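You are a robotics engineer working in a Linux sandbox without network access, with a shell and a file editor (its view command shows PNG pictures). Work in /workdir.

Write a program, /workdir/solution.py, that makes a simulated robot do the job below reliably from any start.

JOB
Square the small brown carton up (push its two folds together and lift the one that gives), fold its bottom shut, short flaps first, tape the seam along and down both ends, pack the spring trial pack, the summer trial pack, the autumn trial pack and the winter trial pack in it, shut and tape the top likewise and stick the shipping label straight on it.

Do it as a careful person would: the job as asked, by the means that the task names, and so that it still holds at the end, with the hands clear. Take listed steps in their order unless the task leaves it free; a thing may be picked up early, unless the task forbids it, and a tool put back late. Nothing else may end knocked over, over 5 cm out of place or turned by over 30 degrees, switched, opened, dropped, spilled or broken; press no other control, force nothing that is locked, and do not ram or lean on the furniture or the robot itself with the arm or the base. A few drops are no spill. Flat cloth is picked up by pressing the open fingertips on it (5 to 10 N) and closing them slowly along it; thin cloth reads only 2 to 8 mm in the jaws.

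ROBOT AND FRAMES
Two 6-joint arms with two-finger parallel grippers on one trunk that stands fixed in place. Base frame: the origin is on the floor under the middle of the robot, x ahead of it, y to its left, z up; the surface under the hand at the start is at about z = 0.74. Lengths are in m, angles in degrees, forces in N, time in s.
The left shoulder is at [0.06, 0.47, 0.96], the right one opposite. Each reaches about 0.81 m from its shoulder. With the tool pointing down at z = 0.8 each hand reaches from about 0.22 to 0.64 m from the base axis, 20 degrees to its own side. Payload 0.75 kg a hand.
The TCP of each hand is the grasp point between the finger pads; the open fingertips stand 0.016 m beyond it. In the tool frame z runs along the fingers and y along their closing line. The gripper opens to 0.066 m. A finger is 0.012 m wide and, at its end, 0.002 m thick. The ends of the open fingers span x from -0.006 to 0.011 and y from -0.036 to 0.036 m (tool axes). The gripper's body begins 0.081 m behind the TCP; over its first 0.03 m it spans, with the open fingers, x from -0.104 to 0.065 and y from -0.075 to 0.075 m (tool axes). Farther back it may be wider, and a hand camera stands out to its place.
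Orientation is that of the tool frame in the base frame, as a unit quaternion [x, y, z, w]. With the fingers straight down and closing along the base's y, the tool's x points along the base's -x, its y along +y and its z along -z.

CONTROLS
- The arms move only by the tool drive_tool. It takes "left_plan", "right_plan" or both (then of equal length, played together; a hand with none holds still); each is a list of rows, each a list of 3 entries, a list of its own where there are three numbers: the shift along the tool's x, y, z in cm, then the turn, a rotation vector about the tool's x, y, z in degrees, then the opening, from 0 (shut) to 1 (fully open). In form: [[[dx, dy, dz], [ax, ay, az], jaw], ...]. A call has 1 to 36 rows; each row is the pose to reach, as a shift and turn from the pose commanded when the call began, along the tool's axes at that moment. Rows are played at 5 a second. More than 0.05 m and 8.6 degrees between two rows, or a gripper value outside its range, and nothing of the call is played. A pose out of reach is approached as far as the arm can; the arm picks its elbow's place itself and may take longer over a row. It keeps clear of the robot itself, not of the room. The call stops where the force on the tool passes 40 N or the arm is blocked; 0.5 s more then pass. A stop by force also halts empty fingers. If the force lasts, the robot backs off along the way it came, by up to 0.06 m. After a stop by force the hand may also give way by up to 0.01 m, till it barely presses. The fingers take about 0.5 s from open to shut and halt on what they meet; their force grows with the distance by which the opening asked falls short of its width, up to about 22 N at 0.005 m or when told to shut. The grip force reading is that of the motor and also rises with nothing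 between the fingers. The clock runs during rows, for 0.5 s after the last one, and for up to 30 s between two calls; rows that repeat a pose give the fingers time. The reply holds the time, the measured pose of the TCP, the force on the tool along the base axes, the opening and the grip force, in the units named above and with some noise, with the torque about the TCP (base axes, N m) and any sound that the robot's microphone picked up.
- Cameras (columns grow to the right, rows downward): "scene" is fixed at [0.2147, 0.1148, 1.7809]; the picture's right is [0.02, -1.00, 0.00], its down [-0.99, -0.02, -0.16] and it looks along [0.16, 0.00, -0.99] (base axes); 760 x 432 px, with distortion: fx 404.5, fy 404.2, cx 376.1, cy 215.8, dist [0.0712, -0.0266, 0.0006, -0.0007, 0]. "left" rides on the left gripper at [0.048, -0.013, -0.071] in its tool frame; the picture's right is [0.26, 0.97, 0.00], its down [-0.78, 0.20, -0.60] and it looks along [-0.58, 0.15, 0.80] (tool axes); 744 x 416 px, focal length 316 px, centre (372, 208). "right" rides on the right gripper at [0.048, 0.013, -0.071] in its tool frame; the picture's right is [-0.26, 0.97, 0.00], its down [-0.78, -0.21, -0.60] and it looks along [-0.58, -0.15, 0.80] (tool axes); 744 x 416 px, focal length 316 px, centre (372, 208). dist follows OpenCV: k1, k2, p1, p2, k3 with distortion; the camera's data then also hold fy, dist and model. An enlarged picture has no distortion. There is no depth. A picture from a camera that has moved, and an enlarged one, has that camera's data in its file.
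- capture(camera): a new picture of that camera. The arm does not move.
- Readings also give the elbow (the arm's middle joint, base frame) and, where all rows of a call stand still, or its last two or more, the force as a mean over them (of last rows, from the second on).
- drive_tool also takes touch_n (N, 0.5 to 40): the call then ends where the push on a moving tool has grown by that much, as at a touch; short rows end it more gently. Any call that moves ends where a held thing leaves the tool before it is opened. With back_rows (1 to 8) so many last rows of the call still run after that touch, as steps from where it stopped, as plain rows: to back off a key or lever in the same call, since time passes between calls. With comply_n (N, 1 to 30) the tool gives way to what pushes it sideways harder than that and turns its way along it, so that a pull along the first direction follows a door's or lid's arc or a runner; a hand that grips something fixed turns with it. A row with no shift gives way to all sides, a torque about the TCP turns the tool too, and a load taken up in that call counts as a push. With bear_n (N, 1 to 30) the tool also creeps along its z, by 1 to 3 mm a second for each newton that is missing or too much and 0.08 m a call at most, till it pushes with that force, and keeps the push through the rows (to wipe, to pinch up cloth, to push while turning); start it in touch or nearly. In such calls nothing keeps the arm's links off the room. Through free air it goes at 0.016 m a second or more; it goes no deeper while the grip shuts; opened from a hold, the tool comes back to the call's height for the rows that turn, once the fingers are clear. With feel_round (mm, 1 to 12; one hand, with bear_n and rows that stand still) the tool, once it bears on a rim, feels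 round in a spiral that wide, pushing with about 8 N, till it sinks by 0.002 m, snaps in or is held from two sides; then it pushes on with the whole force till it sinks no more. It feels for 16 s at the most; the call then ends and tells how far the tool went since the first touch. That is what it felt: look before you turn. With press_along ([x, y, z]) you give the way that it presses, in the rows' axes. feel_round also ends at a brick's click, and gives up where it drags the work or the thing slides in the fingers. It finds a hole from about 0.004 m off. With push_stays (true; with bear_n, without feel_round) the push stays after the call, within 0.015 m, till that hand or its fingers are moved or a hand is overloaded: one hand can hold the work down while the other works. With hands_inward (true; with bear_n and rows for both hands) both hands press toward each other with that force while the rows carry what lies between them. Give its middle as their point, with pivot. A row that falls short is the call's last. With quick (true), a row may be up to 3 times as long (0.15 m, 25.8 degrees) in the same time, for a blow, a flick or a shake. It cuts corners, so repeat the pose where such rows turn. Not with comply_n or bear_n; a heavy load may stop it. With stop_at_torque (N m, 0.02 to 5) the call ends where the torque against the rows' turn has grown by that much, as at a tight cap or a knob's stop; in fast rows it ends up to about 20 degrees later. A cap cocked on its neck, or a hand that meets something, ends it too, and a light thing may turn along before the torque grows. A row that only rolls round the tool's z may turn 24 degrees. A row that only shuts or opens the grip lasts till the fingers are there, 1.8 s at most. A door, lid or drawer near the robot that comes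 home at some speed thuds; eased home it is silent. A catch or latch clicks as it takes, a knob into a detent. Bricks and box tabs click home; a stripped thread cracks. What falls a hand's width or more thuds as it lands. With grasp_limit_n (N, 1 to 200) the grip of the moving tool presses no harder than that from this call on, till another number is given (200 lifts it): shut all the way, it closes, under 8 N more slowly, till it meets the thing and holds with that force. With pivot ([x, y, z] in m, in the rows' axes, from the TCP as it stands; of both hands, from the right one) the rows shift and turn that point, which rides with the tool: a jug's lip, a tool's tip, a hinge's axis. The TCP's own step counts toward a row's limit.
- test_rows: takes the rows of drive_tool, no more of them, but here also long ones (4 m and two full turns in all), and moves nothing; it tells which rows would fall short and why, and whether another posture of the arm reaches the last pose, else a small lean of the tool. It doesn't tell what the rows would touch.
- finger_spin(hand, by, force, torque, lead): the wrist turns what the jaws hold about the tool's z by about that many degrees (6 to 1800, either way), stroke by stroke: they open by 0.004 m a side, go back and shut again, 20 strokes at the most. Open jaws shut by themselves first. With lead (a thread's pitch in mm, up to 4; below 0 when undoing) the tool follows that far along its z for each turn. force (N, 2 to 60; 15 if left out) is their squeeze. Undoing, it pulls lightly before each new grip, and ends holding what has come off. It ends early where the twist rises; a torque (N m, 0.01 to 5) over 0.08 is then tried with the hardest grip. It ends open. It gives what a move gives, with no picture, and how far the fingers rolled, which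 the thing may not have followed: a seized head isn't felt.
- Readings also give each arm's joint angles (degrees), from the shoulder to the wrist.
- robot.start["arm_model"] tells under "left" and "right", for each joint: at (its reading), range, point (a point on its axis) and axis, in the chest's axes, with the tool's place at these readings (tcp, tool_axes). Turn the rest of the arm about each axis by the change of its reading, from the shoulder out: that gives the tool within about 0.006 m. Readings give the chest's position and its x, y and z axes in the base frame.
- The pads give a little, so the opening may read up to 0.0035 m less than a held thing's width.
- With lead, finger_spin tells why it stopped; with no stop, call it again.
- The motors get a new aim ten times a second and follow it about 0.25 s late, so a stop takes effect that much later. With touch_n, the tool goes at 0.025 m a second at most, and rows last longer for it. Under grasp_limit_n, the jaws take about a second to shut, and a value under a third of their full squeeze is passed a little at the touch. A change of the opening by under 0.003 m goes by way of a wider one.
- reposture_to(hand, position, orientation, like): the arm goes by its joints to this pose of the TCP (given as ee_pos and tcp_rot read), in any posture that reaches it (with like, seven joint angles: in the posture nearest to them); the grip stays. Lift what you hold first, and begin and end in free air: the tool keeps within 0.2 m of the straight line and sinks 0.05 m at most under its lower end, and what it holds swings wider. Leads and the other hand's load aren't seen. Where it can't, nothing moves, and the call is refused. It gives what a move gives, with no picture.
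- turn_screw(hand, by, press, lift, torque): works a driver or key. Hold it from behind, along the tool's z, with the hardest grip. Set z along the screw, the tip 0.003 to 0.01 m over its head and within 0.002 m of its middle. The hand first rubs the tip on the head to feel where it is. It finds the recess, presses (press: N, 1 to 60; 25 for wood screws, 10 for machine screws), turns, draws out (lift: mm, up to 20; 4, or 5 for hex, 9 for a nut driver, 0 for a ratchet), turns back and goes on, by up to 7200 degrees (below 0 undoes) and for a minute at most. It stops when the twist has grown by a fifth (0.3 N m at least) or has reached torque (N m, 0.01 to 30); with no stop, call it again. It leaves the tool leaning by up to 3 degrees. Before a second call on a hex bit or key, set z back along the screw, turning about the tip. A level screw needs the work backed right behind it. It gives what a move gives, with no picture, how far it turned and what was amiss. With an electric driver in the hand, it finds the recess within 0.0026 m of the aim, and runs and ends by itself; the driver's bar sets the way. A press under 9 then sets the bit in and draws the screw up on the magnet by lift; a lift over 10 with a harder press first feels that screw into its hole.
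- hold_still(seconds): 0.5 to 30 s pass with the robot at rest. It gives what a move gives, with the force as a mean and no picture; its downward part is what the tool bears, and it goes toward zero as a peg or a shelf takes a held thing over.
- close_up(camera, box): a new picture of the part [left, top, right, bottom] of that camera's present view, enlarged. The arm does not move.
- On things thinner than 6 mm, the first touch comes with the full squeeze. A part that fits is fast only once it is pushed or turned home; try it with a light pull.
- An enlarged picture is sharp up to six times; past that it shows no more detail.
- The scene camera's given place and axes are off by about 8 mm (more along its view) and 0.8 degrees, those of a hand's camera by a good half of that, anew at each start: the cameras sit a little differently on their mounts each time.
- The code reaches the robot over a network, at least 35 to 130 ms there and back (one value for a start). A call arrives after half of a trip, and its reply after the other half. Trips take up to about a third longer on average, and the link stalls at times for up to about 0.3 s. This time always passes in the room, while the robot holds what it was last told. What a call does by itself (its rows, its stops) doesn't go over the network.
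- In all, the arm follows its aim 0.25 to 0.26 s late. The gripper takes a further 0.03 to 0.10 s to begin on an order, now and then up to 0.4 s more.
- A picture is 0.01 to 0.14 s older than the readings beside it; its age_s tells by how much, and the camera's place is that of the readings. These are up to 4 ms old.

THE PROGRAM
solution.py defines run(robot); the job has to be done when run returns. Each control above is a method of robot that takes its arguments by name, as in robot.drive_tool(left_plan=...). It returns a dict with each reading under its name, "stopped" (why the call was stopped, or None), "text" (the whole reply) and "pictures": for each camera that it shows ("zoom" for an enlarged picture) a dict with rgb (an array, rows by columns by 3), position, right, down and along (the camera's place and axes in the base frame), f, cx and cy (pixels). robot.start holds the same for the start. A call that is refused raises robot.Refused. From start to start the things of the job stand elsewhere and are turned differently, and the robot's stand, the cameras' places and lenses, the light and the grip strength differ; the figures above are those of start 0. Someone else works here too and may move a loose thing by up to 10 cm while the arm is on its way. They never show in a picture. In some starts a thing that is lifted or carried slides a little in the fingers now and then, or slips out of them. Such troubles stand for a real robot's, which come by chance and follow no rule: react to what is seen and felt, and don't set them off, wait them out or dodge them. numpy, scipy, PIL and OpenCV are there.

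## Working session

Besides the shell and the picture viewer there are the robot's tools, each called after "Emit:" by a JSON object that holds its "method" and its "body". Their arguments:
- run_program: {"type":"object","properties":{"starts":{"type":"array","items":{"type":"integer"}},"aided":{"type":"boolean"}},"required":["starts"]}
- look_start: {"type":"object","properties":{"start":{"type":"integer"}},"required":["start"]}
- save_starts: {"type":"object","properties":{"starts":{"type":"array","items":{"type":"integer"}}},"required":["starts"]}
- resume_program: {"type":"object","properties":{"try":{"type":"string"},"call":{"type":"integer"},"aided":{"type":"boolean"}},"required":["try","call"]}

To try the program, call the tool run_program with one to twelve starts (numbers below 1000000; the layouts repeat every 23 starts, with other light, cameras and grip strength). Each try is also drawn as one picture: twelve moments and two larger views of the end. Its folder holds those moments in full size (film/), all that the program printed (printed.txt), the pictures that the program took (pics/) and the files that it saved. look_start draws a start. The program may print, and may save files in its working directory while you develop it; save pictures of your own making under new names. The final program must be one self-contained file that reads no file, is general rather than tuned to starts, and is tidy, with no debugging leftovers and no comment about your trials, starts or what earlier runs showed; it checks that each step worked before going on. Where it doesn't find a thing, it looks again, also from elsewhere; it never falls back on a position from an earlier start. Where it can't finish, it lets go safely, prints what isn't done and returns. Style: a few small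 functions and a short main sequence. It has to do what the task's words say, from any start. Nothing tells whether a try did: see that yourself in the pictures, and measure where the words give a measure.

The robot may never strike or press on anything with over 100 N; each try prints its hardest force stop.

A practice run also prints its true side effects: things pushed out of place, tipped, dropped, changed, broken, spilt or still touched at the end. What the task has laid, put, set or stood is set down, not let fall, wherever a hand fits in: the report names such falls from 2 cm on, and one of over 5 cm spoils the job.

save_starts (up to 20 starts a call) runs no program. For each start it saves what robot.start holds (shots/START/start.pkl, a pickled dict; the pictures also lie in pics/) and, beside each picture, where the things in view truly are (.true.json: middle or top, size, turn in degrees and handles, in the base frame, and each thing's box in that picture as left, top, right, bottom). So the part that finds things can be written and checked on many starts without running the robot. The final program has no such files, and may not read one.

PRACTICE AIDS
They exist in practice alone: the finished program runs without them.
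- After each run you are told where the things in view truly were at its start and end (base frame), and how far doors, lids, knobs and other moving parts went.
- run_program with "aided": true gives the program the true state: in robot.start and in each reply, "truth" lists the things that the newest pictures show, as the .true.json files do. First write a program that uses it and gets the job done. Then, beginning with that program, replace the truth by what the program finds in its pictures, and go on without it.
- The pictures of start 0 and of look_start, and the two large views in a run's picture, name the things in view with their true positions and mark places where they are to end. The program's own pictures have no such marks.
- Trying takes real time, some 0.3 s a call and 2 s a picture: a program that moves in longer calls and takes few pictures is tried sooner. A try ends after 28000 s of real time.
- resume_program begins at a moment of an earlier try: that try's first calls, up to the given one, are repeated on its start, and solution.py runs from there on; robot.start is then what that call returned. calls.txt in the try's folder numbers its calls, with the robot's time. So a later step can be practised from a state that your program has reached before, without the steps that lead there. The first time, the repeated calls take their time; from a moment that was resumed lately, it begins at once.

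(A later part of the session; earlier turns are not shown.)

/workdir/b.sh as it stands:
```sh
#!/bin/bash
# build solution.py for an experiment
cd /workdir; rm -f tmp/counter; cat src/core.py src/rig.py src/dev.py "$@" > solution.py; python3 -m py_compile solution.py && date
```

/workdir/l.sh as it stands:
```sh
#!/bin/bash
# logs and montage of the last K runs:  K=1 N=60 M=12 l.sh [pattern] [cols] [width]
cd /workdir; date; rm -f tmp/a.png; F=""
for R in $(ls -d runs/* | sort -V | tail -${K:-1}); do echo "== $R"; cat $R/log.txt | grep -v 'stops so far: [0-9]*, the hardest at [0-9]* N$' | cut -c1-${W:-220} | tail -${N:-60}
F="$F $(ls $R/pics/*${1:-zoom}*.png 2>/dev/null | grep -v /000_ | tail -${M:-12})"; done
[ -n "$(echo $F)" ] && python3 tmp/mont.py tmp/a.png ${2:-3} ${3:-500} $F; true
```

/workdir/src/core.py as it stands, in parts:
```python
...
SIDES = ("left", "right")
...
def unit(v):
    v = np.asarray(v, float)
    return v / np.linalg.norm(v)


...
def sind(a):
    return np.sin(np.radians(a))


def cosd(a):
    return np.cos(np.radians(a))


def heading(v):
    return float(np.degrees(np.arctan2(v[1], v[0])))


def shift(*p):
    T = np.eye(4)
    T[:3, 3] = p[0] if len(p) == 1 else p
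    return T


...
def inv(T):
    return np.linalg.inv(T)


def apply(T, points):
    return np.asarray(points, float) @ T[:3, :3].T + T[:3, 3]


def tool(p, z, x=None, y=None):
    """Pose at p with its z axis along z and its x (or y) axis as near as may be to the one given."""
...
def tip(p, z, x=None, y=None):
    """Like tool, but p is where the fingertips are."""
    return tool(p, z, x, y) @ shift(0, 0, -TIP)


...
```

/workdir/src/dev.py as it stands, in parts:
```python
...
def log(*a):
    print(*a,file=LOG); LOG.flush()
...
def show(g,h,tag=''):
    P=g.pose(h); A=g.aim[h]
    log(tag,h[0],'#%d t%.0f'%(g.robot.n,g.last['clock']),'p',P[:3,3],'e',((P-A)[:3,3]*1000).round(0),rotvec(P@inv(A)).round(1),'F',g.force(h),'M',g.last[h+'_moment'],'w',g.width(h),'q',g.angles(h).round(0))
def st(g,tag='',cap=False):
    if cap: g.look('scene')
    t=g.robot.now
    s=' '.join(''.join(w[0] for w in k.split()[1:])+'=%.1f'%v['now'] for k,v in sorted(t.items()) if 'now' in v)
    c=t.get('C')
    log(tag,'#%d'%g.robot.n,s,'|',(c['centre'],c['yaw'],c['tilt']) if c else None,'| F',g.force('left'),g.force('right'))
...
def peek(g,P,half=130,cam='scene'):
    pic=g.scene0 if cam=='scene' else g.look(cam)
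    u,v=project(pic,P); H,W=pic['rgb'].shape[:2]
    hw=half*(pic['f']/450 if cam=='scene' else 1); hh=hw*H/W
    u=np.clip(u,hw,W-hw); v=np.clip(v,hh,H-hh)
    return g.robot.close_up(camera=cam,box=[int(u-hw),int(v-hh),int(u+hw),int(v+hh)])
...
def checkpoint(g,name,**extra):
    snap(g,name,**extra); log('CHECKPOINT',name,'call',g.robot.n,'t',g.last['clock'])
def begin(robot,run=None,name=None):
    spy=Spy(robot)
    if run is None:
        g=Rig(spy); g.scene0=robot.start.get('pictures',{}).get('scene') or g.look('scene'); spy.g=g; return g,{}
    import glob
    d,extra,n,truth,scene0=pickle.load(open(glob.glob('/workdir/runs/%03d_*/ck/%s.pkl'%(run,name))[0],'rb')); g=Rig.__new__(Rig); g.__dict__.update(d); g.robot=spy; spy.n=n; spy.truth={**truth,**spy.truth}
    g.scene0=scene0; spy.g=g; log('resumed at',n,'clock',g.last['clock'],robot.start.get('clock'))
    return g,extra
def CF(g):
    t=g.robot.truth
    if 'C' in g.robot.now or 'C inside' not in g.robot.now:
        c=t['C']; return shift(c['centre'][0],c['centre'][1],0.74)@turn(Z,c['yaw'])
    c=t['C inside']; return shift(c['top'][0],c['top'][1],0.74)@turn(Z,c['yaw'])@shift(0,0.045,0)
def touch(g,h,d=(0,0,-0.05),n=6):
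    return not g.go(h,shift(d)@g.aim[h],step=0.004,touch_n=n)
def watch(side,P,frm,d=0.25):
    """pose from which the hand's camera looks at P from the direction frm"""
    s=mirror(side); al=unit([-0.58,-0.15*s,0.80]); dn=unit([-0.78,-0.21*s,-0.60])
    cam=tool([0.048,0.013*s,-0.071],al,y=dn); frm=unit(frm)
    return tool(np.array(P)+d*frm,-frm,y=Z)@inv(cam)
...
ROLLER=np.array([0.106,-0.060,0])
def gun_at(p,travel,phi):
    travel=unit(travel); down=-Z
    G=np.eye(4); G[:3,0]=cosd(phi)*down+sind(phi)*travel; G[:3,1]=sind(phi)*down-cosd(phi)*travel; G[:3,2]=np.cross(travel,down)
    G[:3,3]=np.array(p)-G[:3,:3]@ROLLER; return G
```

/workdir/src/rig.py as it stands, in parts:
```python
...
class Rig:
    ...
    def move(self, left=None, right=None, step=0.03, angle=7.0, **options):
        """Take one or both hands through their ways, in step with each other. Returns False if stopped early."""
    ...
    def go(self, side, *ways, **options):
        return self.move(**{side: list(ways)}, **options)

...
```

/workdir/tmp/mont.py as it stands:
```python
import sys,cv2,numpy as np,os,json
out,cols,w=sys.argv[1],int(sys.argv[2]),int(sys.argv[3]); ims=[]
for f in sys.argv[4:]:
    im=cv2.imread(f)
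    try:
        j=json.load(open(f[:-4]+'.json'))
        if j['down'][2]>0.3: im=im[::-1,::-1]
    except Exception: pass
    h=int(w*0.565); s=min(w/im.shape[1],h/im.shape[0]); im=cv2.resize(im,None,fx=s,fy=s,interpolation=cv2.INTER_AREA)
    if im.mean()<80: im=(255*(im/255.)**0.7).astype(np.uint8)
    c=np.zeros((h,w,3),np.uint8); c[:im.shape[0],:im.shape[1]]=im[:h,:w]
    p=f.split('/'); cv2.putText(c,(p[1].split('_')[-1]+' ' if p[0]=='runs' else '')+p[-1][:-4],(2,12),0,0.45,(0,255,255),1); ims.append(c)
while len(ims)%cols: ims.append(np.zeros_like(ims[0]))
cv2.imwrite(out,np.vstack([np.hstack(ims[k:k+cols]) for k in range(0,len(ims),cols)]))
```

View /workdir/tmp/a.png

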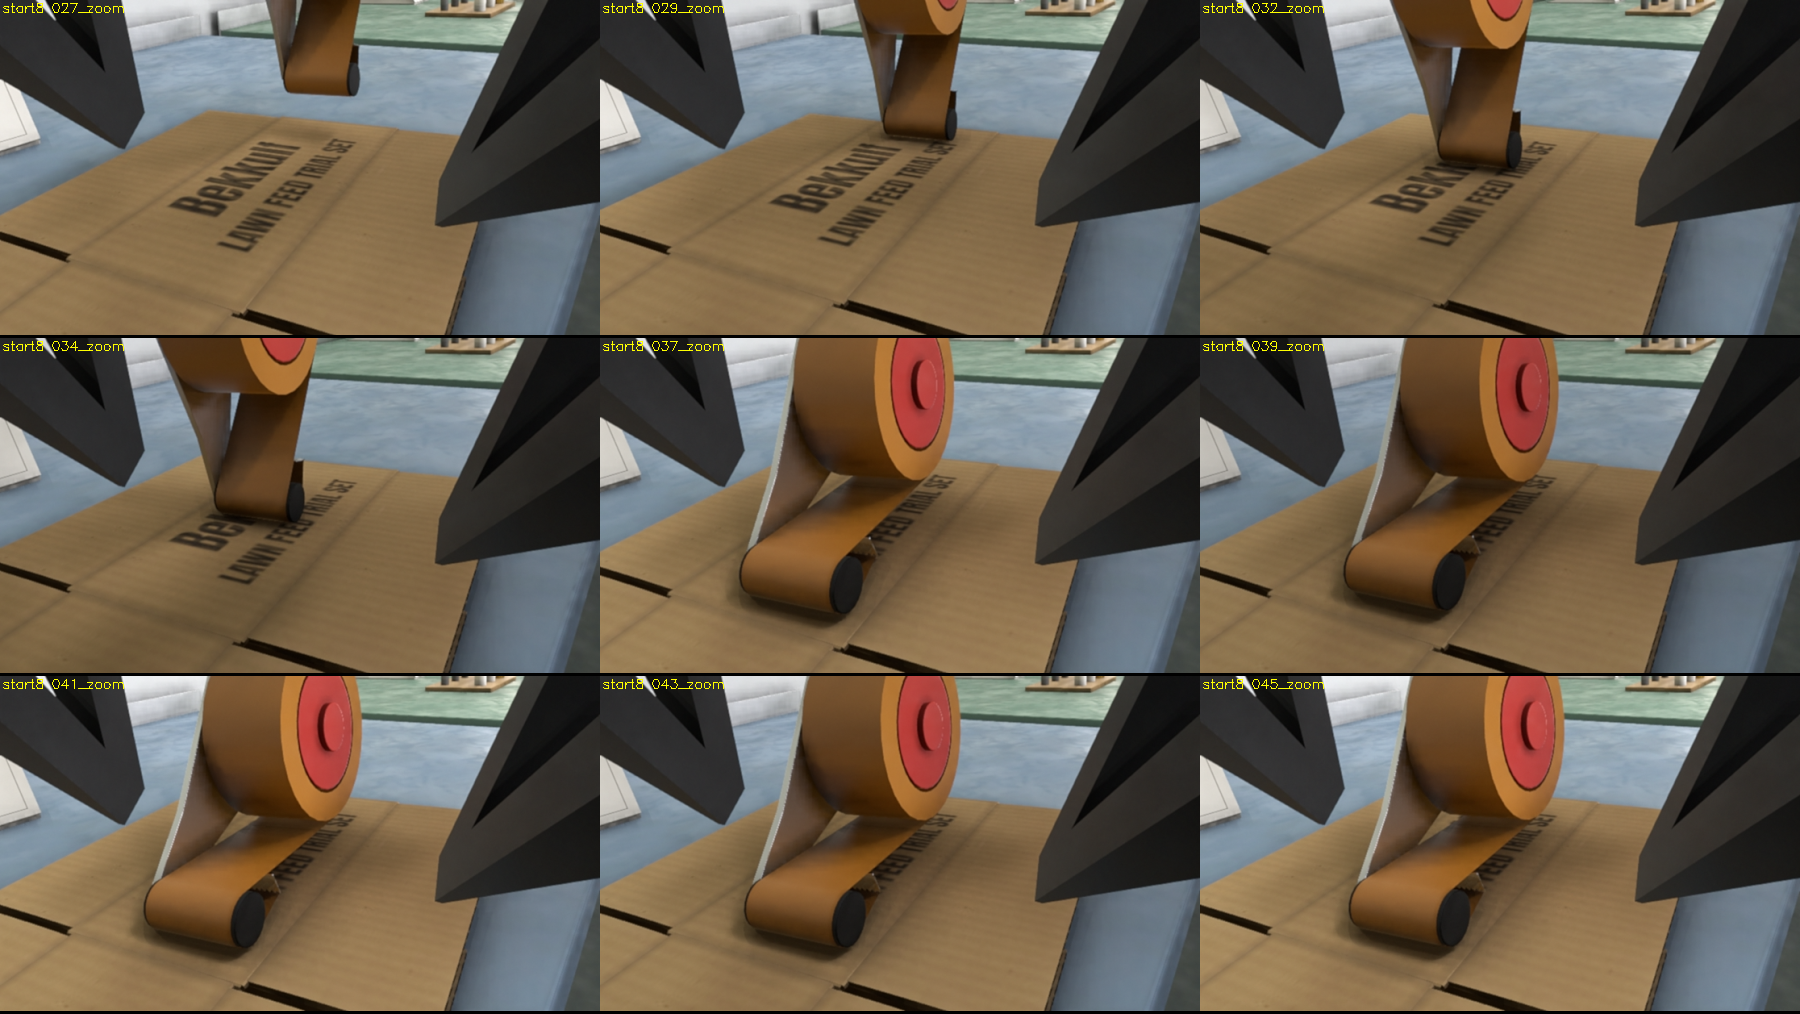

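```bash
cd /workdir; cat > tmp/e1.py <<'E'
def run(robot):
    g,e=begin(robot,18,'up'); C=e['C']; b=44
    H=tool([-0.085,-0.024,0],[sind(b),0,-cosd(b)],x=[-1,0,0]); tr=unit([cosd(55),sind(55),0]); o=np.array([0.385,-0.335,0.74])
    P=lambda u,z,phi: gun_at(o+u*tr+z*Z,tr,phi)@H
    def see(tag,u):
        show(g,'right',tag); peek(g,o+u*tr+0.02*Z,70,'left'); t=g.robot.now.get('red tape gun')
        if t: log('   phi',round(heading([(np.array(t['handles'][0])-t['centre'])[2],-(np.array(t['handles'][0])-t['centre'])@tr])+10,1),t['tilt'],t['yaw'],g.robot.now.get('C',{}).get('centre'))
    g.move(watch('left',o+0.08*tr+0.03*Z,[-0.7,0.72,0.36],0.40),P(0,0.07,-25),step=0.015,angle=4)
    touch(g,'right',(0,0,-0.08),4); see('touch',0); z=(g.aim['right']@inv(H)@shift(ROLLER))[2,3]-0.74; log('z',z)
    g.go('right',P(0,z-0.004,-25),P(0.12,z-0.004,-25),step=0.006); see('drag',0.1); peek(g,o+0.06*tr,60)
    checkpoint(g,'laid',C=C,z=z,H=H)
    for phi in (10,25,40,55):
        g.go('right',P(0.12,z,phi),step=0.006,angle=4); see(phi,0.11)
    g.go('right',P(0.14,z+0.01,55),step=0.006,angle=4); see('pull',0.12)
    g.go('right',P(0.15,z+0.05,30),step=0.006,angle=4); see('away',0.12)
    g.go('right',P(0.15,z+0.08,-25),step=0.006,angle=4); see('away',0.12); peek(g,o+0.06*tr,60)
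E
./b.sh tmp/e1.py; sed -i 's/for R in $(ls -d runs\/\* | sort -V | tail -${K:-1}); do echo "== $R"; cat $R\/log.txt/for R in $(ls -d runs\/* | sort -V | tail -${K:-1}); do echo "== $R"; cat $R\/log.txt/' l.sh
```

```text
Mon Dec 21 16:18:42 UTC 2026
```

Emit:
{"method": "resume_program", "body": {"try": "018_start8", "call": 20, "aided": true}}

```text
start 8: the program ran to its end; ended at 68 s after 30 calls; force stops 0; side effects: tc gun is still touched; picture: runs/020_start8/film.png
truly, at the start (base frame, m): spring trial pack middle [0.454, 0.326, 0.76], turned 140.0 degrees; small brown carton inside top [0.362, -0.111, 0.818], turned -81.0 degrees; summer trial pack middle [0.339, 0.374, 0.76], turned -25.0 degrees; autumn trial pack middle [0.433, 0.16, 0.76], turned 52.0 degrees; winter trial pack middle [0.583, 0.166, 0.76], turned 120.0 degrees; shipping label middle [0.575, 0.329, 0.815], turned -117.0 degrees; small brown carton left bottom flap middle [0.316, -0.083, 0.748], turned to 0.0 degrees (shut 90.0, open 0.0); label feeder middle [0.599, 0.317, 0.777], turned -117.0 degrees; small brown carton front bottom flap middle [0.318, -0.118, 0.742], turned to 0.0 degrees (shut 90.0, open 0.0); small brown carton left wall middle [0.4, -0.069, 0.748], turned to 2.0 degrees (shut 90.0, open 0.0); small brown carton left top flap middle [0.484, -0.055, 0.748], turned to 0.0 degrees (shut 90.0, open 0.0); small brown carton back bottom flap middle [0.342, -0.266, 0.751], turned to 0.0 degrees (shut 90.0, open 0.0); small brown carton front top flap middle [0.493, -0.089, 0.742], turned to 0.0 degrees (shut 90.0, open 0.0); small brown carton back wall middle [0.43, -0.252, 0.751], turned to 178.0 degrees (shut 90.0, open 0.0); small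 brown carton back top flap middle [0.518, -0.237, 0.751], turned to 0.0 degrees (shut 90.0, open 0.0)
truly, at the end (base frame, m): small brown carton middle [0.406, -0.104, 0.742], turned -81.0 degrees; spring trial pack middle [0.454, 0.326, 0.76], turned 140.0 degrees; small brown carton inside top [0.362, -0.111, 0.818], turned -81.0 degrees; summer trial pack middle [0.339, 0.374, 0.76], turned -25.0 degrees; autumn trial pack middle [0.433, 0.16, 0.76], turned 52.0 degrees; winter trial pack middle [0.583, 0.166, 0.76], turned 120.0 degrees; shipping label middle [0.575, 0.329, 0.815], turned -117.0 degrees; red tape gun middle [0.48, -0.198, 0.994], turned -125.0 degrees; small brown carton left bottom flap middle [0.316, -0.083, 0.748], turned to 0.0 degrees (shut 90.0, open 0.0); small brown carton front bottom flap middle [0.318, -0.118, 0.742], turned to 0.0 degrees (shut 90.0, open 0.0); small brown carton left wall middle [0.4, -0.069, 0.748], turned to 2.0 degrees (shut 90.0, open 0.0); small brown carton back bottom flap middle [0.343, -0.266, 0.751], turned to 0.2 degrees (shut 90.0, open 0.0); small brown carton back top flap middle [0.518, -0.237, 0.751], turned to 0.0 degrees (shut 90.0, open 0.0); small brown carton left top flap middle [0.484, -0.055, 0.748], turned to 0.0 degrees (shut 90.0, open 0.0); small brown carton right bottom flap middle [0.352, -0.3, 0.744], turned to 0.2 degrees (shut 90.0, open 0.0); small brown carton front top flap middle [0.493, -0.089, 0.742], turned to 0.0 degrees (shut 90.0, open 0.0)
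truly, parts that move: small brown carton left bottom flap turns from 90 (shut) to 0 (open) degrees: 0 at the start, 0 to 0 on the way, 0 at the end; small brown carton front bottom flap turns from 90 (shut) to 0 (open) degrees: 0 at the start, 0 to 0 on the way, 0 at the end; small brown carton left wall turns from 90 (shut) to 0 (open) degrees: 2 at the start, 2 to 2 on the way, 2 at the end; small brown carton left top flap turns from 90 (shut) to 0 (open) degrees: 0 at the start, 0 to 0 on the way, 0 at the end; small brown carton back bottom flap turns from 90 (shut) to 0 (open) degrees: 0 at the start, 0 to 0.4 on the way, 0.2 at the end; small brown carton front top flap turns from 90 (shut) to 0 (open) degrees: 0 at the start, 0 to 0 on the way, 0 at the end; small brown carton back wall turns from 90 (shut) to 0 (open) degrees: 178 at the start, 178 to 178 on the way, 178 at the end; small brown carton back top flap turns from 90 (shut) to 0 (open) degrees: 0 at the start, 0 to 0 on the way, 0 at the end
```

```bash
cd /workdir; W=200 ./l.sh zoom 4 480
```

```text
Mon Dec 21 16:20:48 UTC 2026
== runs/020_start8
resumed at 20 clock 28.4 28.5
touch r #22 t36 p [ 0.4115 -0.2927  0.9549] e [-1.  3. -0.] [ 1.3 -0.2 -0.3] F [0.3 0.6 0.8] M [0.18, -0.07, 0.11] w 0.0218 q [ 49.  17. 102. -48.  82. -90.]
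   phi -23.4 90 -123.0 [0.406, -0.104, 0.746]
z 0.026800000000000046
drag r #25 t41 p [ 0.483  -0.2009  0.9542] e [ 2. -4.  3.] [-0.4  0.9  0.5] F [-4.4 -5.4  3.8] M [-0.28, 0.23, 0.1] w 0.0219 q [  50.   39.   66.  -48.   93. -102.]
   phi -26.2 90 -122.0 [0.406, -0.104, 0.746]
CHECKPOINT laid call 28 t 41.1
10 r #29 t46 p [ 0.4143 -0.2901  0.9471] e [-0.  3. -2.] [ 1.1  0.2 -0.9] F [ 2.8  3.8 -0.7] M [0.21, -0.24, -0.1] w 0.0219 q [ 47.   4. 120. -57.  55. -58.]
   phi 12.1 88 69.0 [0.406, -0.104, 0.746]
25 r #32 t48 p [ 0.3888 -0.3269  0.9241] e [-0.  3. -1.] [ 1.2  0.2 -1.2] F [ 3.   2.8 -1.6] M [0.21, -0.27, -0.15] w 0.0219 q [ 45.  -4. 139. -76.  42. -28.]
   phi 26.4 87 63.0 [0.406, -0.104, 0.746]
40 r #35 t51 p [ 0.3673 -0.3547  0.893 ] e [-0.  5.  3.] [ 1.9  0.  -0.5] F [1.1 1.2 1.8] M [0.23, -0.01, 0.03] w 0.0219 q [  42.   -3.  155. -115.   41.   21.]
   phi 40.7 87 62.0 [0.406, -0.104, 0.746]
55 r #38 t54 p [ 0.3635 -0.3759  0.8681] e [11.  6. 21.] [ 4.7 -4.1 -1.9] F [-1.9 -1.5 27.2] M [0.46, -0.58, -0.06] w 0.0239 q [  36.   15.  164. -147.   70.   68.]
   phi 66.3 87 64.0 [0.406, -0.104, 0.746]
pull r #41 t55 p [ 0.3706 -0.3734  0.8695] e [ 7. -8. 13.] [ 3.7 -2.7 -3.5] F [-5.8 -7.8 18.7] M [0.34, -0.74, -0.09] w 0.0238 q [  37.   13.  161. -143.   65.   64.]
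   phi 64.8 85 65.0 [0.406, -0.104, 0.746]
away r #44 t60 p [ 0.3933 -0.3191  0.9521] e [ -5.  -3. -12.] [-0.4  1.5  0.2] F [-0.4  0.2 -7.9] M [0.0, 0.03, 0.09] w 0.0216 q [ 45.  -8. 137. -73.  42. -33.]
   phi 28.2 89 61.0 [0.406, -0.104, 0.742]
away r #47 t67 p [ 0.4982 -0.1712  1.0304] e [-0.  2. -5.] [ 1.   0.6 -0.4] F [-7.4 -7.1 -6.7] M [0.29, -0.1, 0.06] w 0.0216 q [  50.   47.   36.  -50.  108. -117.]
   phi -25.0 89 -125.0 [0.406, -0.104, 0.742]
```

View /workdir/tmp/a.png

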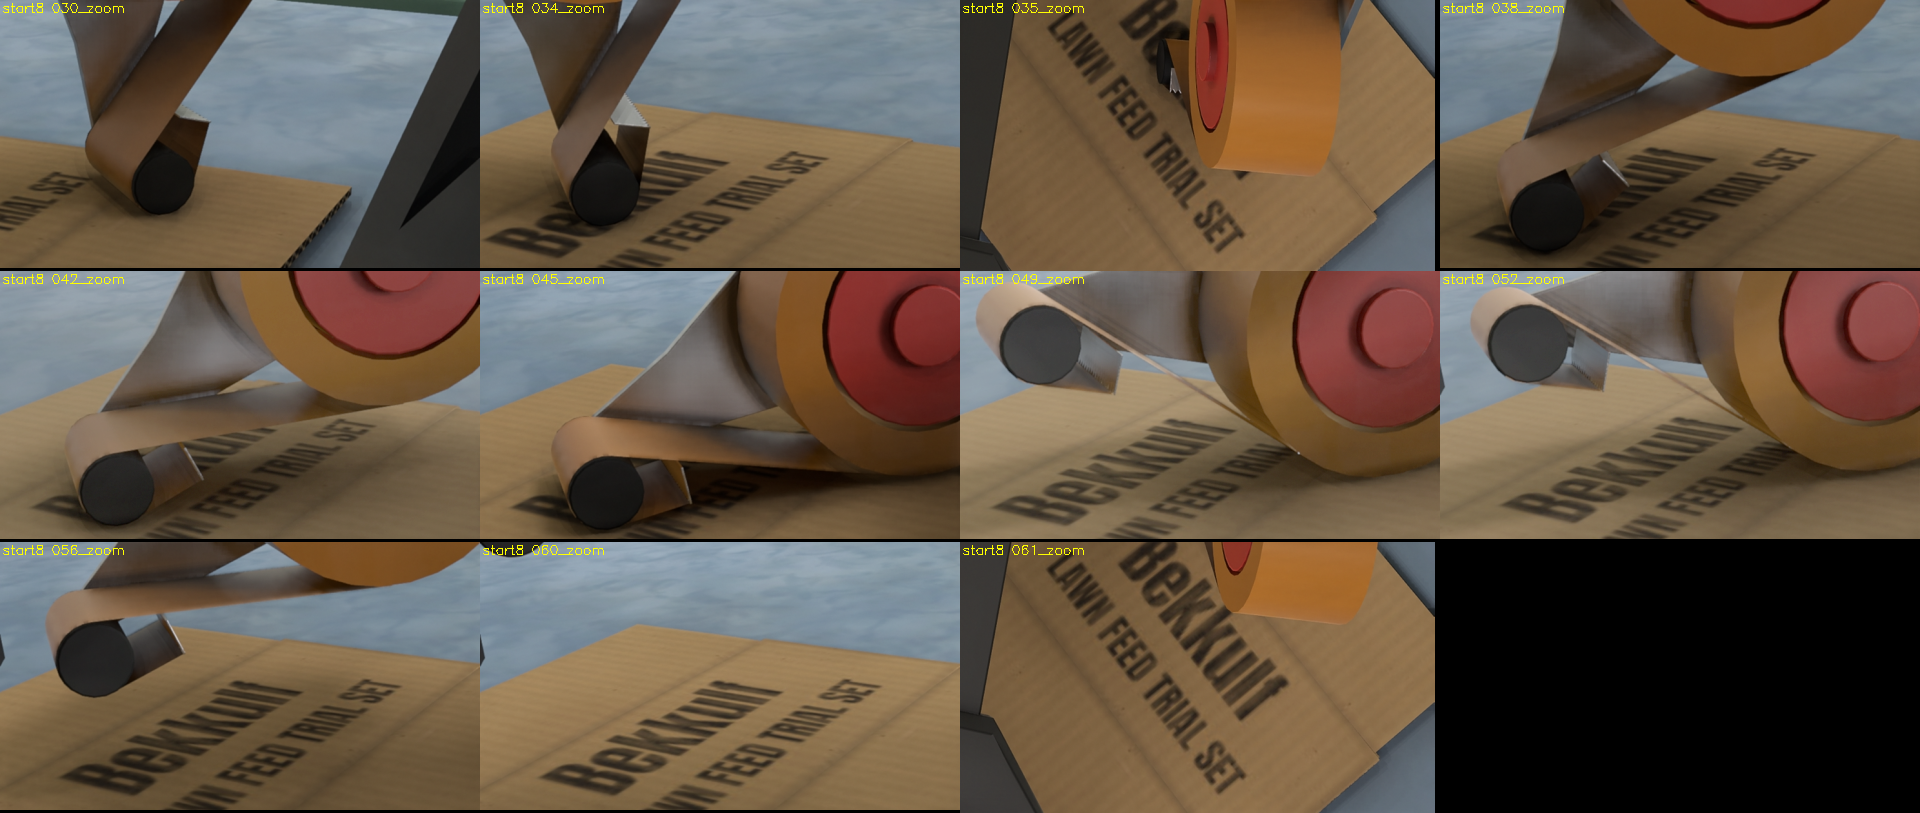

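```bash
cd /workdir; cat > tmp/e1.py <<'E'
def tape(robot):
    g,e=begin(robot,18,'up'); C=e['C']; b=44
    H=tool([-0.085,-0.024,0],[sind(b),0,-cosd(b)],x=[-1,0,0]); tr=unit([cosd(55),sind(55),0]); o=np.array([0.385,-0.335,0.74])
    P=lambda u,z,phi: gun_at(o+u*tr+z*Z,tr,phi)@H
    def see(tag,u):
        show(g,'right',tag); peek(g,o+u*tr+0.02*Z,70,'left')
    g.move(watch('left',o+0.08*tr+0.03*Z,[-0.7,0.72,0.36],0.40),P(0.06,0.07,30),step=0.015,angle=4)
    g.go('right',P(0.06,0.014,30),*[None]*10,step=0.006); see('A0',0.06)
    g.go('right',P(0.12,0.014,20),step=0.003); see('A1',0.1)
    g.go('right',P(0.12,0.05,20),step=0.006); see('A2',0.1)
    g.go('right',P(0.12,0.05,0),P(0.12,0.014,0),P(0.04,0.014,0),step=0.005); see('B1',0.06)
    g.go('right',P(0.04,0.05,0),step=0.006); see('B2',0.06)
    g.go('right',P(-0.02,0.06,-60),P(-0.02,0.005,-60),None,None,None,P(0.04,0.005,-60),step=0.006,angle=4); see('C1',0.02)
    g.go('right',P(0.04,0.06,-60),step=0.006); see('C2',0.02)
def square(g):
    C=CF(g)
    def PL(a,z,t=30,w=1.0): return (C@tip([a,0,z],[sind(t),0,-cosd(t)],y=[-1,0,0])@shift(0,-0.033*w,0),w)
    def PR(a,z,t=10): return C@tip([a,0,z],[-sind(t),0,-cosd(t)],y=[-1,0,0])
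    g.move([PL(-0.13,0.10),PL(-0.13,0.03)],[(PR(0.28,0.10),0.0),PR(0.28,0.03)])
    for h in SIDES: touch(g,h)
    zl=g.aim['left'][2,3]-PL(0,0)[0][2,3]+0.003; zr=g.aim['right'][2,3]-PR(0,0)[2,3]+0.003
    g.move(PL(-0.11+0.022,zl),PR(0.26-0.034,zr),step=0.008); st(g,'push')
    g.move(None,PR(0.26-0.032,zr+0.03),step=0.005); st(g,'lift')
    for a,k,t,w in ((20,0.6,18,0.7),(30,0.35,28,0.2),(45,0.25,42,0),(60,0.15,50,0),(75,0.1,55,0),(88,0.1,55,0)):
        g.move(PL(-0.11+0.022*k,zl,30 if a<50 else 40,w),PR(0.11+0.15*cosd(a)+0.006*sind(a)-0.034*k,0.15*sind(a)-0.008*(a/45)**2,t),step=0.008,angle=4); st(g,a); peek(g,apply(C,[0.05,0,0.05]),150)
    checkpoint(g,'open',C=C)
    g.move(None,[PR(0.18,0.11,55),PR(0.22,0.1,55),PR(0.29,0.1,30),PR(0.3,0.2)],step=0.01); st(g,'released',cap=True)
    g.robot.hold_still(seconds=5); st(g,'later',cap=True)
    peek(g,apply(C,[0.05,0,0.05]),150)
def run(robot):
    if robot.start['clock']>1: return tape(robot)
    square(begin(robot)[0])
E
./b.sh tmp/e1.py
```

```text
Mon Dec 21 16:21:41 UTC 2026
```

Emit:
{"method": "resume_program", "body": {"try": "018_start8", "call": 20, "aided": true}}

```text
start 8: the program ran to its end; ended at 72 s after 24 calls; force stops 0; side effects: tc gun is still touched; picture: runs/021_start8/film.png
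truly, at the start (base frame, m): spring trial pack middle [0.454, 0.326, 0.76], turned 140.0 degrees; small brown carton inside top [0.362, -0.111, 0.818], turned -81.0 degrees; summer trial pack middle [0.339, 0.374, 0.76], turned -25.0 degrees; autumn trial pack middle [0.433, 0.16, 0.76], turned 52.0 degrees; winter trial pack middle [0.583, 0.166, 0.76], turned 120.0 degrees; shipping label middle [0.575, 0.329, 0.815], turned -117.0 degrees; small brown carton left bottom flap middle [0.316, -0.083, 0.748], turned to 0.0 degrees (shut 90.0, open 0.0); label feeder middle [0.599, 0.317, 0.777], turned -117.0 degrees; small brown carton front bottom flap middle [0.318, -0.118, 0.742], turned to 0.0 degrees (shut 90.0, open 0.0); small brown carton left wall middle [0.4, -0.069, 0.748], turned to 2.0 degrees (shut 90.0, open 0.0); small brown carton left top flap middle [0.484, -0.055, 0.748], turned to 0.0 degrees (shut 90.0, open 0.0); small brown carton back bottom flap middle [0.342, -0.266, 0.751], turned to 0.0 degrees (shut 90.0, open 0.0); small brown carton front top flap middle [0.493, -0.089, 0.742], turned to 0.0 degrees (shut 90.0, open 0.0); small brown carton back wall middle [0.43, -0.252, 0.751], turned to 178.0 degrees (shut 90.0, open 0.0); small brown carton back top flap middle [0.518, -0.237, 0.751], turned to 0.0 degrees (shut 90.0, open 0.0)
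truly, at the end (base frame, m): small brown carton middle [0.406, -0.104, 0.742], turned -81.0 degrees; spring trial pack middle [0.454, 0.326, 0.76], turned 140.0 degrees; summer trial pack middle [0.339, 0.374, 0.76], turned -25.0 degrees; autumn trial pack middle [0.433, 0.16, 0.76], turned 52.0 degrees; winter trial pack middle [0.583, 0.166, 0.76], turned 120.0 degrees; shipping label middle [0.575, 0.329, 0.815], turned -117.0 degrees; red tape gun middle [0.461, -0.227, 0.892], turned -122.0 degrees; small brown carton left bottom flap middle [0.316, -0.083, 0.748], turned to 0.0 degrees (shut 90.0, open 0.0); small brown carton back top flap middle [0.518, -0.237, 0.751], turned to 0.0 degrees (shut 90.0, open 0.0); small brown carton front bottom flap middle [0.318, -0.118, 0.742], turned to -0.0 degrees (shut 90.0, open 0.0); small brown carton back wall middle [0.43, -0.252, 0.751], turned to 178.0 degrees (shut 90.0, open 0.0); small brown carton front top flap middle [0.493, -0.089, 0.742], turned to 0.0 degrees (shut 90.0, open 0.0); small brown carton left top flap middle [0.484, -0.055, 0.748], turned to 0.0 degrees (shut 90.0, open 0.0); small brown carton left wall middle [0.4, -0.069, 0.748], turned to 2.0 degrees (shut 90.0, open 0.0); small brown carton back bottom flap middle [0.342, -0.266, 0.751], turned to 0.4 degrees (shut 90.0, open 0.0); small brown carton right bottom flap middle [0.352, -0.3, 0.744], turned to 0.0 degrees (shut 90.0, open 0.0)
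truly, parts that move: small brown carton left bottom flap turns from 90 (shut) to 0 (open) degrees: 0 at the start, 0 to 0 on the way, 0 at the end; small brown carton front bottom flap turns from 90 (shut) to 0 (open) degrees: 0 at the start, 0 to 0 on the way, -0 at the end; small brown carton left wall turns from 90 (shut) to 0 (open) degrees: 2 at the start, 2 to 2 on the way, 2 at the end; small brown carton left top flap turns from 90 (shut) to 0 (open) degrees: 0 at the start, 0 to 0 on the way, 0 at the end; small brown carton back bottom flap turns from 90 (shut) to 0 (open) degrees: 0 at the start, 0 to 0.4 on the way, 0.4 at the end; small brown carton front top flap turns from 90 (shut) to 0 (open) degrees: 0 at the start, 0 to 0 on the way, 0 at the end; small brown carton back wall turns from 90 (shut) to 0 (open) degrees: 178 at the start, 178 to 178 on the way, 178 at the end; small brown carton back top flap turns from 90 (shut) to 0 (open) degrees: 0 at the start, 0 to 0 on the way, 0 at the end
```

Emit:
{"method": "run_program", "body": {"starts": [11], "aided": true}}

```text
start 11: the program ran to its end; ended at 36 s after 22 calls; force stops 0; side effects: tc winter is still touched; picture: runs/022_start11/film.png
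truly, at the start (base frame, m): small brown carton middle [0.387, -0.12, 0.742], turned -88.0 degrees; spring trial pack middle [0.31, 0.357, 0.76], turned -109.0 degrees; small brown carton inside top [0.343, -0.122, 0.818], turned -88.0 degrees; summer trial pack middle [0.29, 0.193, 0.76], turned 73.0 degrees; autumn trial pack middle [0.442, 0.344, 0.76], turned 149.0 degrees; winter trial pack middle [0.438, 0.142, 0.76], turned 128.0 degrees; shipping label middle [0.575, 0.172, 0.815], turned -97.0 degrees; small brown carton left wall middle [0.386, -0.085, 0.748], turned to 2.0 degrees (shut 90.0, open 0.0); small brown carton left bottom flap middle [0.301, -0.088, 0.748], turned to 0.0 degrees (shut 90.0, open 0.0); small brown carton front bottom flap middle [0.298, -0.123, 0.742], turned to 0.0 degrees (shut 90.0, open 0.0); small brown carton left top flap middle [0.471, -0.083, 0.748], turned to 0.0 degrees (shut 90.0, open 0.0); small brown carton front top flap middle [0.476, -0.118, 0.742], turned to 0.0 degrees (shut 90.0, open 0.0); small brown carton back wall middle [0.392, -0.27, 0.751], turned to 178.0 degrees (shut 90.0, open 0.0); small brown carton back bottom flap middle [0.303, -0.273, 0.751], turned to 0.0 degrees (shut 90.0, open 0.0); small brown carton back top flap middle [0.48, -0.267, 0.751], turned to 0.0 degrees (shut 90.0, open 0.0); label feeder middle [0.601, 0.168, 0.777], turned -97.0 degrees
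truly, at the end (base frame, m): small brown carton middle [0.394, -0.12, 0.742], turned -89.0 degrees; spring trial pack middle [0.31, 0.357, 0.76], turned -109.0 degrees; small brown carton inside top [0.35, -0.121, 0.818], turned -89.0 degrees; summer trial pack middle [0.29, 0.193, 0.76], turned 73.0 degrees; autumn trial pack middle [0.442, 0.344, 0.76], turned 149.0 degrees; winter trial pack middle [0.42, 0.129, 0.784], turned 127.0 degrees; shipping label middle [0.575, 0.172, 0.815], turned -97.0 degrees; small brown carton left wall middle [0.394, -0.081, 0.769], turned to 18.0 degrees (shut 90.0, open 0.0); small brown carton left bottom flap middle [0.309, -0.082, 0.769], turned to 0.0 degrees (shut 90.0, open 0.0); small brown carton left top flap middle [0.479, -0.08, 0.769], turned to 0.0 degrees (shut 90.0, open 0.0); small brown carton front bottom flap middle [0.306, -0.121, 0.742], turned to 0.1 degrees (shut 90.0, open 0.0); small brown carton front top flap middle [0.483, -0.12, 0.742], turned to 0.2 degrees (shut 90.0, open 0.0); red tape gun middle [0.418, -0.505, 0.769], turned 16.0 degrees; small brown carton right wall middle [0.396, -0.302, 0.765], turned to 18.0 degrees (shut 90.0, open 0.0); small brown carton back wall middle [0.396, -0.263, 0.792], turned to 162.0 degrees (shut 90.0, open 0.0); small brown carton right bottom flap middle [0.311, -0.303, 0.765], turned to -0.0 degrees (shut 90.0, open 0.0)
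truly, parts that move: small brown carton left wall turns from 90 (shut) to 0 (open) degrees: 2 at the start, 2 to 60.3 on the way, 18 at the end; small brown carton left bottom flap turns from 90 (shut) to 0 (open) degrees: 0 at the start, 0 to 0 on the way, 0 at the end; small brown carton front bottom flap turns from 90 (shut) to 0 (open) degrees: 0 at the start, 0 to 0.1 on the way, 0.1 at the end; small brown carton left top flap turns from 90 (shut) to 0 (open) degrees: 0 at the start, 0 to 0 on the way, 0 at the end; small brown carton front top flap turns from 90 (shut) to 0 (open) degrees: 0 at the start, 0 to 0.2 on the way, 0.2 at the end; small brown carton back wall turns from 90 (shut) to 0 (open) degrees: 178 at the start, 119.7 to 178 on the way, 162 at the end; small brown carton back bottom flap turns from 90 (shut) to 0 (open) degrees: 0 at the start, 0 to 0 on the way, 0 at the end; small brown carton back top flap turns from 90 (shut) to 0 (open) degrees: 0 at the start, 0 to 0 on the way, 0 at the end
```

```bash
cd /workdir; K=2 W=200 ./l.sh zoom 4 480
```

```text
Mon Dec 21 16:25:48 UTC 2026
== runs/021_start8
resumed at 20 clock 28.4 28.5
A0 r #22 t38 p [ 0.3488 -0.3858  0.9066] e [2. 4. 5.] [ 3.5 -1.  -1.6] F [-0.1  0.3  5. ] M [0.61, -0.34, -0.04] w 0.0223 q [ 40. -13. 157. -98.  37.  -4.]
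A1 r #25 t45 p [ 0.3974 -0.3194  0.9232] e [ 0. -1.  2.] [ 3.2 -0.7 -2.1] F [-3.  -3.4  2.8] M [0.57, -0.41, 0.0] w 0.0226 q [ 45.  -1. 135. -72.  44. -34.]
A2 r #28 t47 p [ 0.3931 -0.3204  0.9446] e [ -4.  -2. -13.] [-0.6  1.6 -0.2] F [-0.3  0.  -8. ] M [0.06, 0.04, 0.08] w 0.0218 q [ 45.  -4. 132. -64.  47. -47.]
B1 r #32 t56 p [ 0.3894 -0.327   0.9478] e [2. 5. 3.] [ 2.4 -1.6 -1.5] F [2.9 2.9 4.3] M [0.5, -0.37, -0.05] w 0.0234 q [ 47.   0. 125. -55.  60. -64.]
B2 r #35 t59 p [ 0.3838 -0.332   0.9691] e [ -3.  -0. -12.] [-0.2  1.3 -0.4] F [ 0.7  0.1 -8.1] M [0.12, -0.1, 0.05] w 0.022 q [ 47.  -2. 123. -51.  64. -73.]
  LIMIT right -99.0 [ 0.4925 -0.1815  0.8717] [  51.   73.   26.  -60.  119. -134.]
  #39 drive_tool:  | right hand out of reach, approached as far as the arm can: row 22 (row 22: joint 2 at its end (1 is at the shoulder); short by 0.005 m and 0.0 degrees)
C1 r #39 t69 p [ 0.4865 -0.1909  0.8722] e [0. 0. 0.] [-0.  0. -0.] F [-6.1 -8.3  2.9] M [-0.44, 0.42, 0.09] w 0.0224 q [  50.   71.   31.  -59.  118. -134.]
  LIMIT right -99.0 [ 0.4925 -0.1815  0.9267] [  51.   72.   21.  -64.  122. -141.]
C2 r #42 t72 p [ 0.4889 -0.1827  0.9055] e [ -4.  -1. -21.] [ 0.3 -1.9 -0.6] F [ 0.8  1.3 -7.2] M [0.4, -0.15, 0.1] w 0.0216 q [  51.   72.   22.  -63.  121. -137.]
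== runs/022_start11
push #4 bbf=0.0 btf=0.0 bw=177.3 fbf=0.1 ftf=0.0 lbf=0.0 ltf=0.0 lw=2.7 | ([0.407, -0.118, 0.742], -91.0, 0) | F [-9.  25.  10.6] [ -2.8 -21.1   1.4]
lift #5 bbf=0.0 btf=0.0 bw=168.0 fbf=0.1 ftf=0.0 lbf=0.0 ltf=0.0 lw=12.0 | ([0.407, -0.118, 0.742], -92.0, 0) | F [-7.2 23.8  8.6] [ -0.4 -16.8  -1.3]
20 #6 bbf=0.0 btf=0.0 bw=160.8 fbf=0.1 ftf=0.0 lbf=0.0 ltf=0.0 lw=19.2 | ([0.412, -0.116, 0.742], -93.0, 0) | F [7.9 5.5 5.2] [  3.1 -13.6  -1.3]
30 #8 bw=162.2 fbf=0.1 ftf=0.2 lbf=0.0 ltf=0.0 lw=17.8 rbf=-0.0 rtf=-0.0 | ([0.409, -0.112, 0.749], -92.0, 4) | F [6.4 3.8 4.5] [  1.4 -11.1  -0.9]
45 #10 bbf=0.0 btf=0.0 bw=136.7 ftf=0.2 lbf=0.0 ltf=0.0 lw=43.4 rbf=-0.0 rtf=-0.0 | ([0.409, -0.115, 0.742], -93.0, 0) | F [7.6 2.2 4.4] [ 0.7 -7.1  2.9]
60 #12 bbf=0.0 btf=0.0 bw=119.7 lbf=0.0 ltf=0.0 lw=60.3 rbf=-0.0 rtf=-0.0 rw=60.3 | ([0.396, -0.126, 0.744], -90.0, 1) | F [ 0.3  0.8 11.9] [ 0.9 -2.5  2.2]
75 #14 bbf=0.0 btf=0.0 bw=145.9 lbf=0.0 ltf=0.0 lw=34.1 rbf=-0.0 rtf=-0.0 rw=34.1 | ([0.395, -0.119, 0.78], -89.0, 20) | F [ 0.7 -1.6  8.9] [-0.8 -0.3  1.4]
88 #16 bbf=0.0 btf=0.0 bw=143.5 lbf=0.0 ltf=0.0 lw=36.6 rbf=-0.0 rtf=-0.0 rw=36.6 | ([0.398, -0.118, 0.782], -88.0, 21) | F [-2.6  2.6 15.3] [ -2.5 -12.5   5.2]
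CHECKPOINT open call 17 t 23.2
released #19 bw=162.0 fbf=0.1 ftf=0.2 lbf=0.0 ltf=0.0 lw=18.0 rbf=-0.0 rw=18.0 | ([0.394, -0.12, 0.742], -89.0, 0) | F [ 0.4 -2.2  5.8] [ 0.8 -0.3 -2.7]
later #21 bw=162.0 fbf=0.1 ftf=0.2 lbf=0.0 ltf=0.0 lw=18.0 rbf=-0.0 rw=18.0 | ([0.394, -0.12, 0.742], -89.0, 0) | F [ 0.4 -2.2  5.8] [ 0.8 -0.3 -2.7]
```

View /workdir/tmp/a.png

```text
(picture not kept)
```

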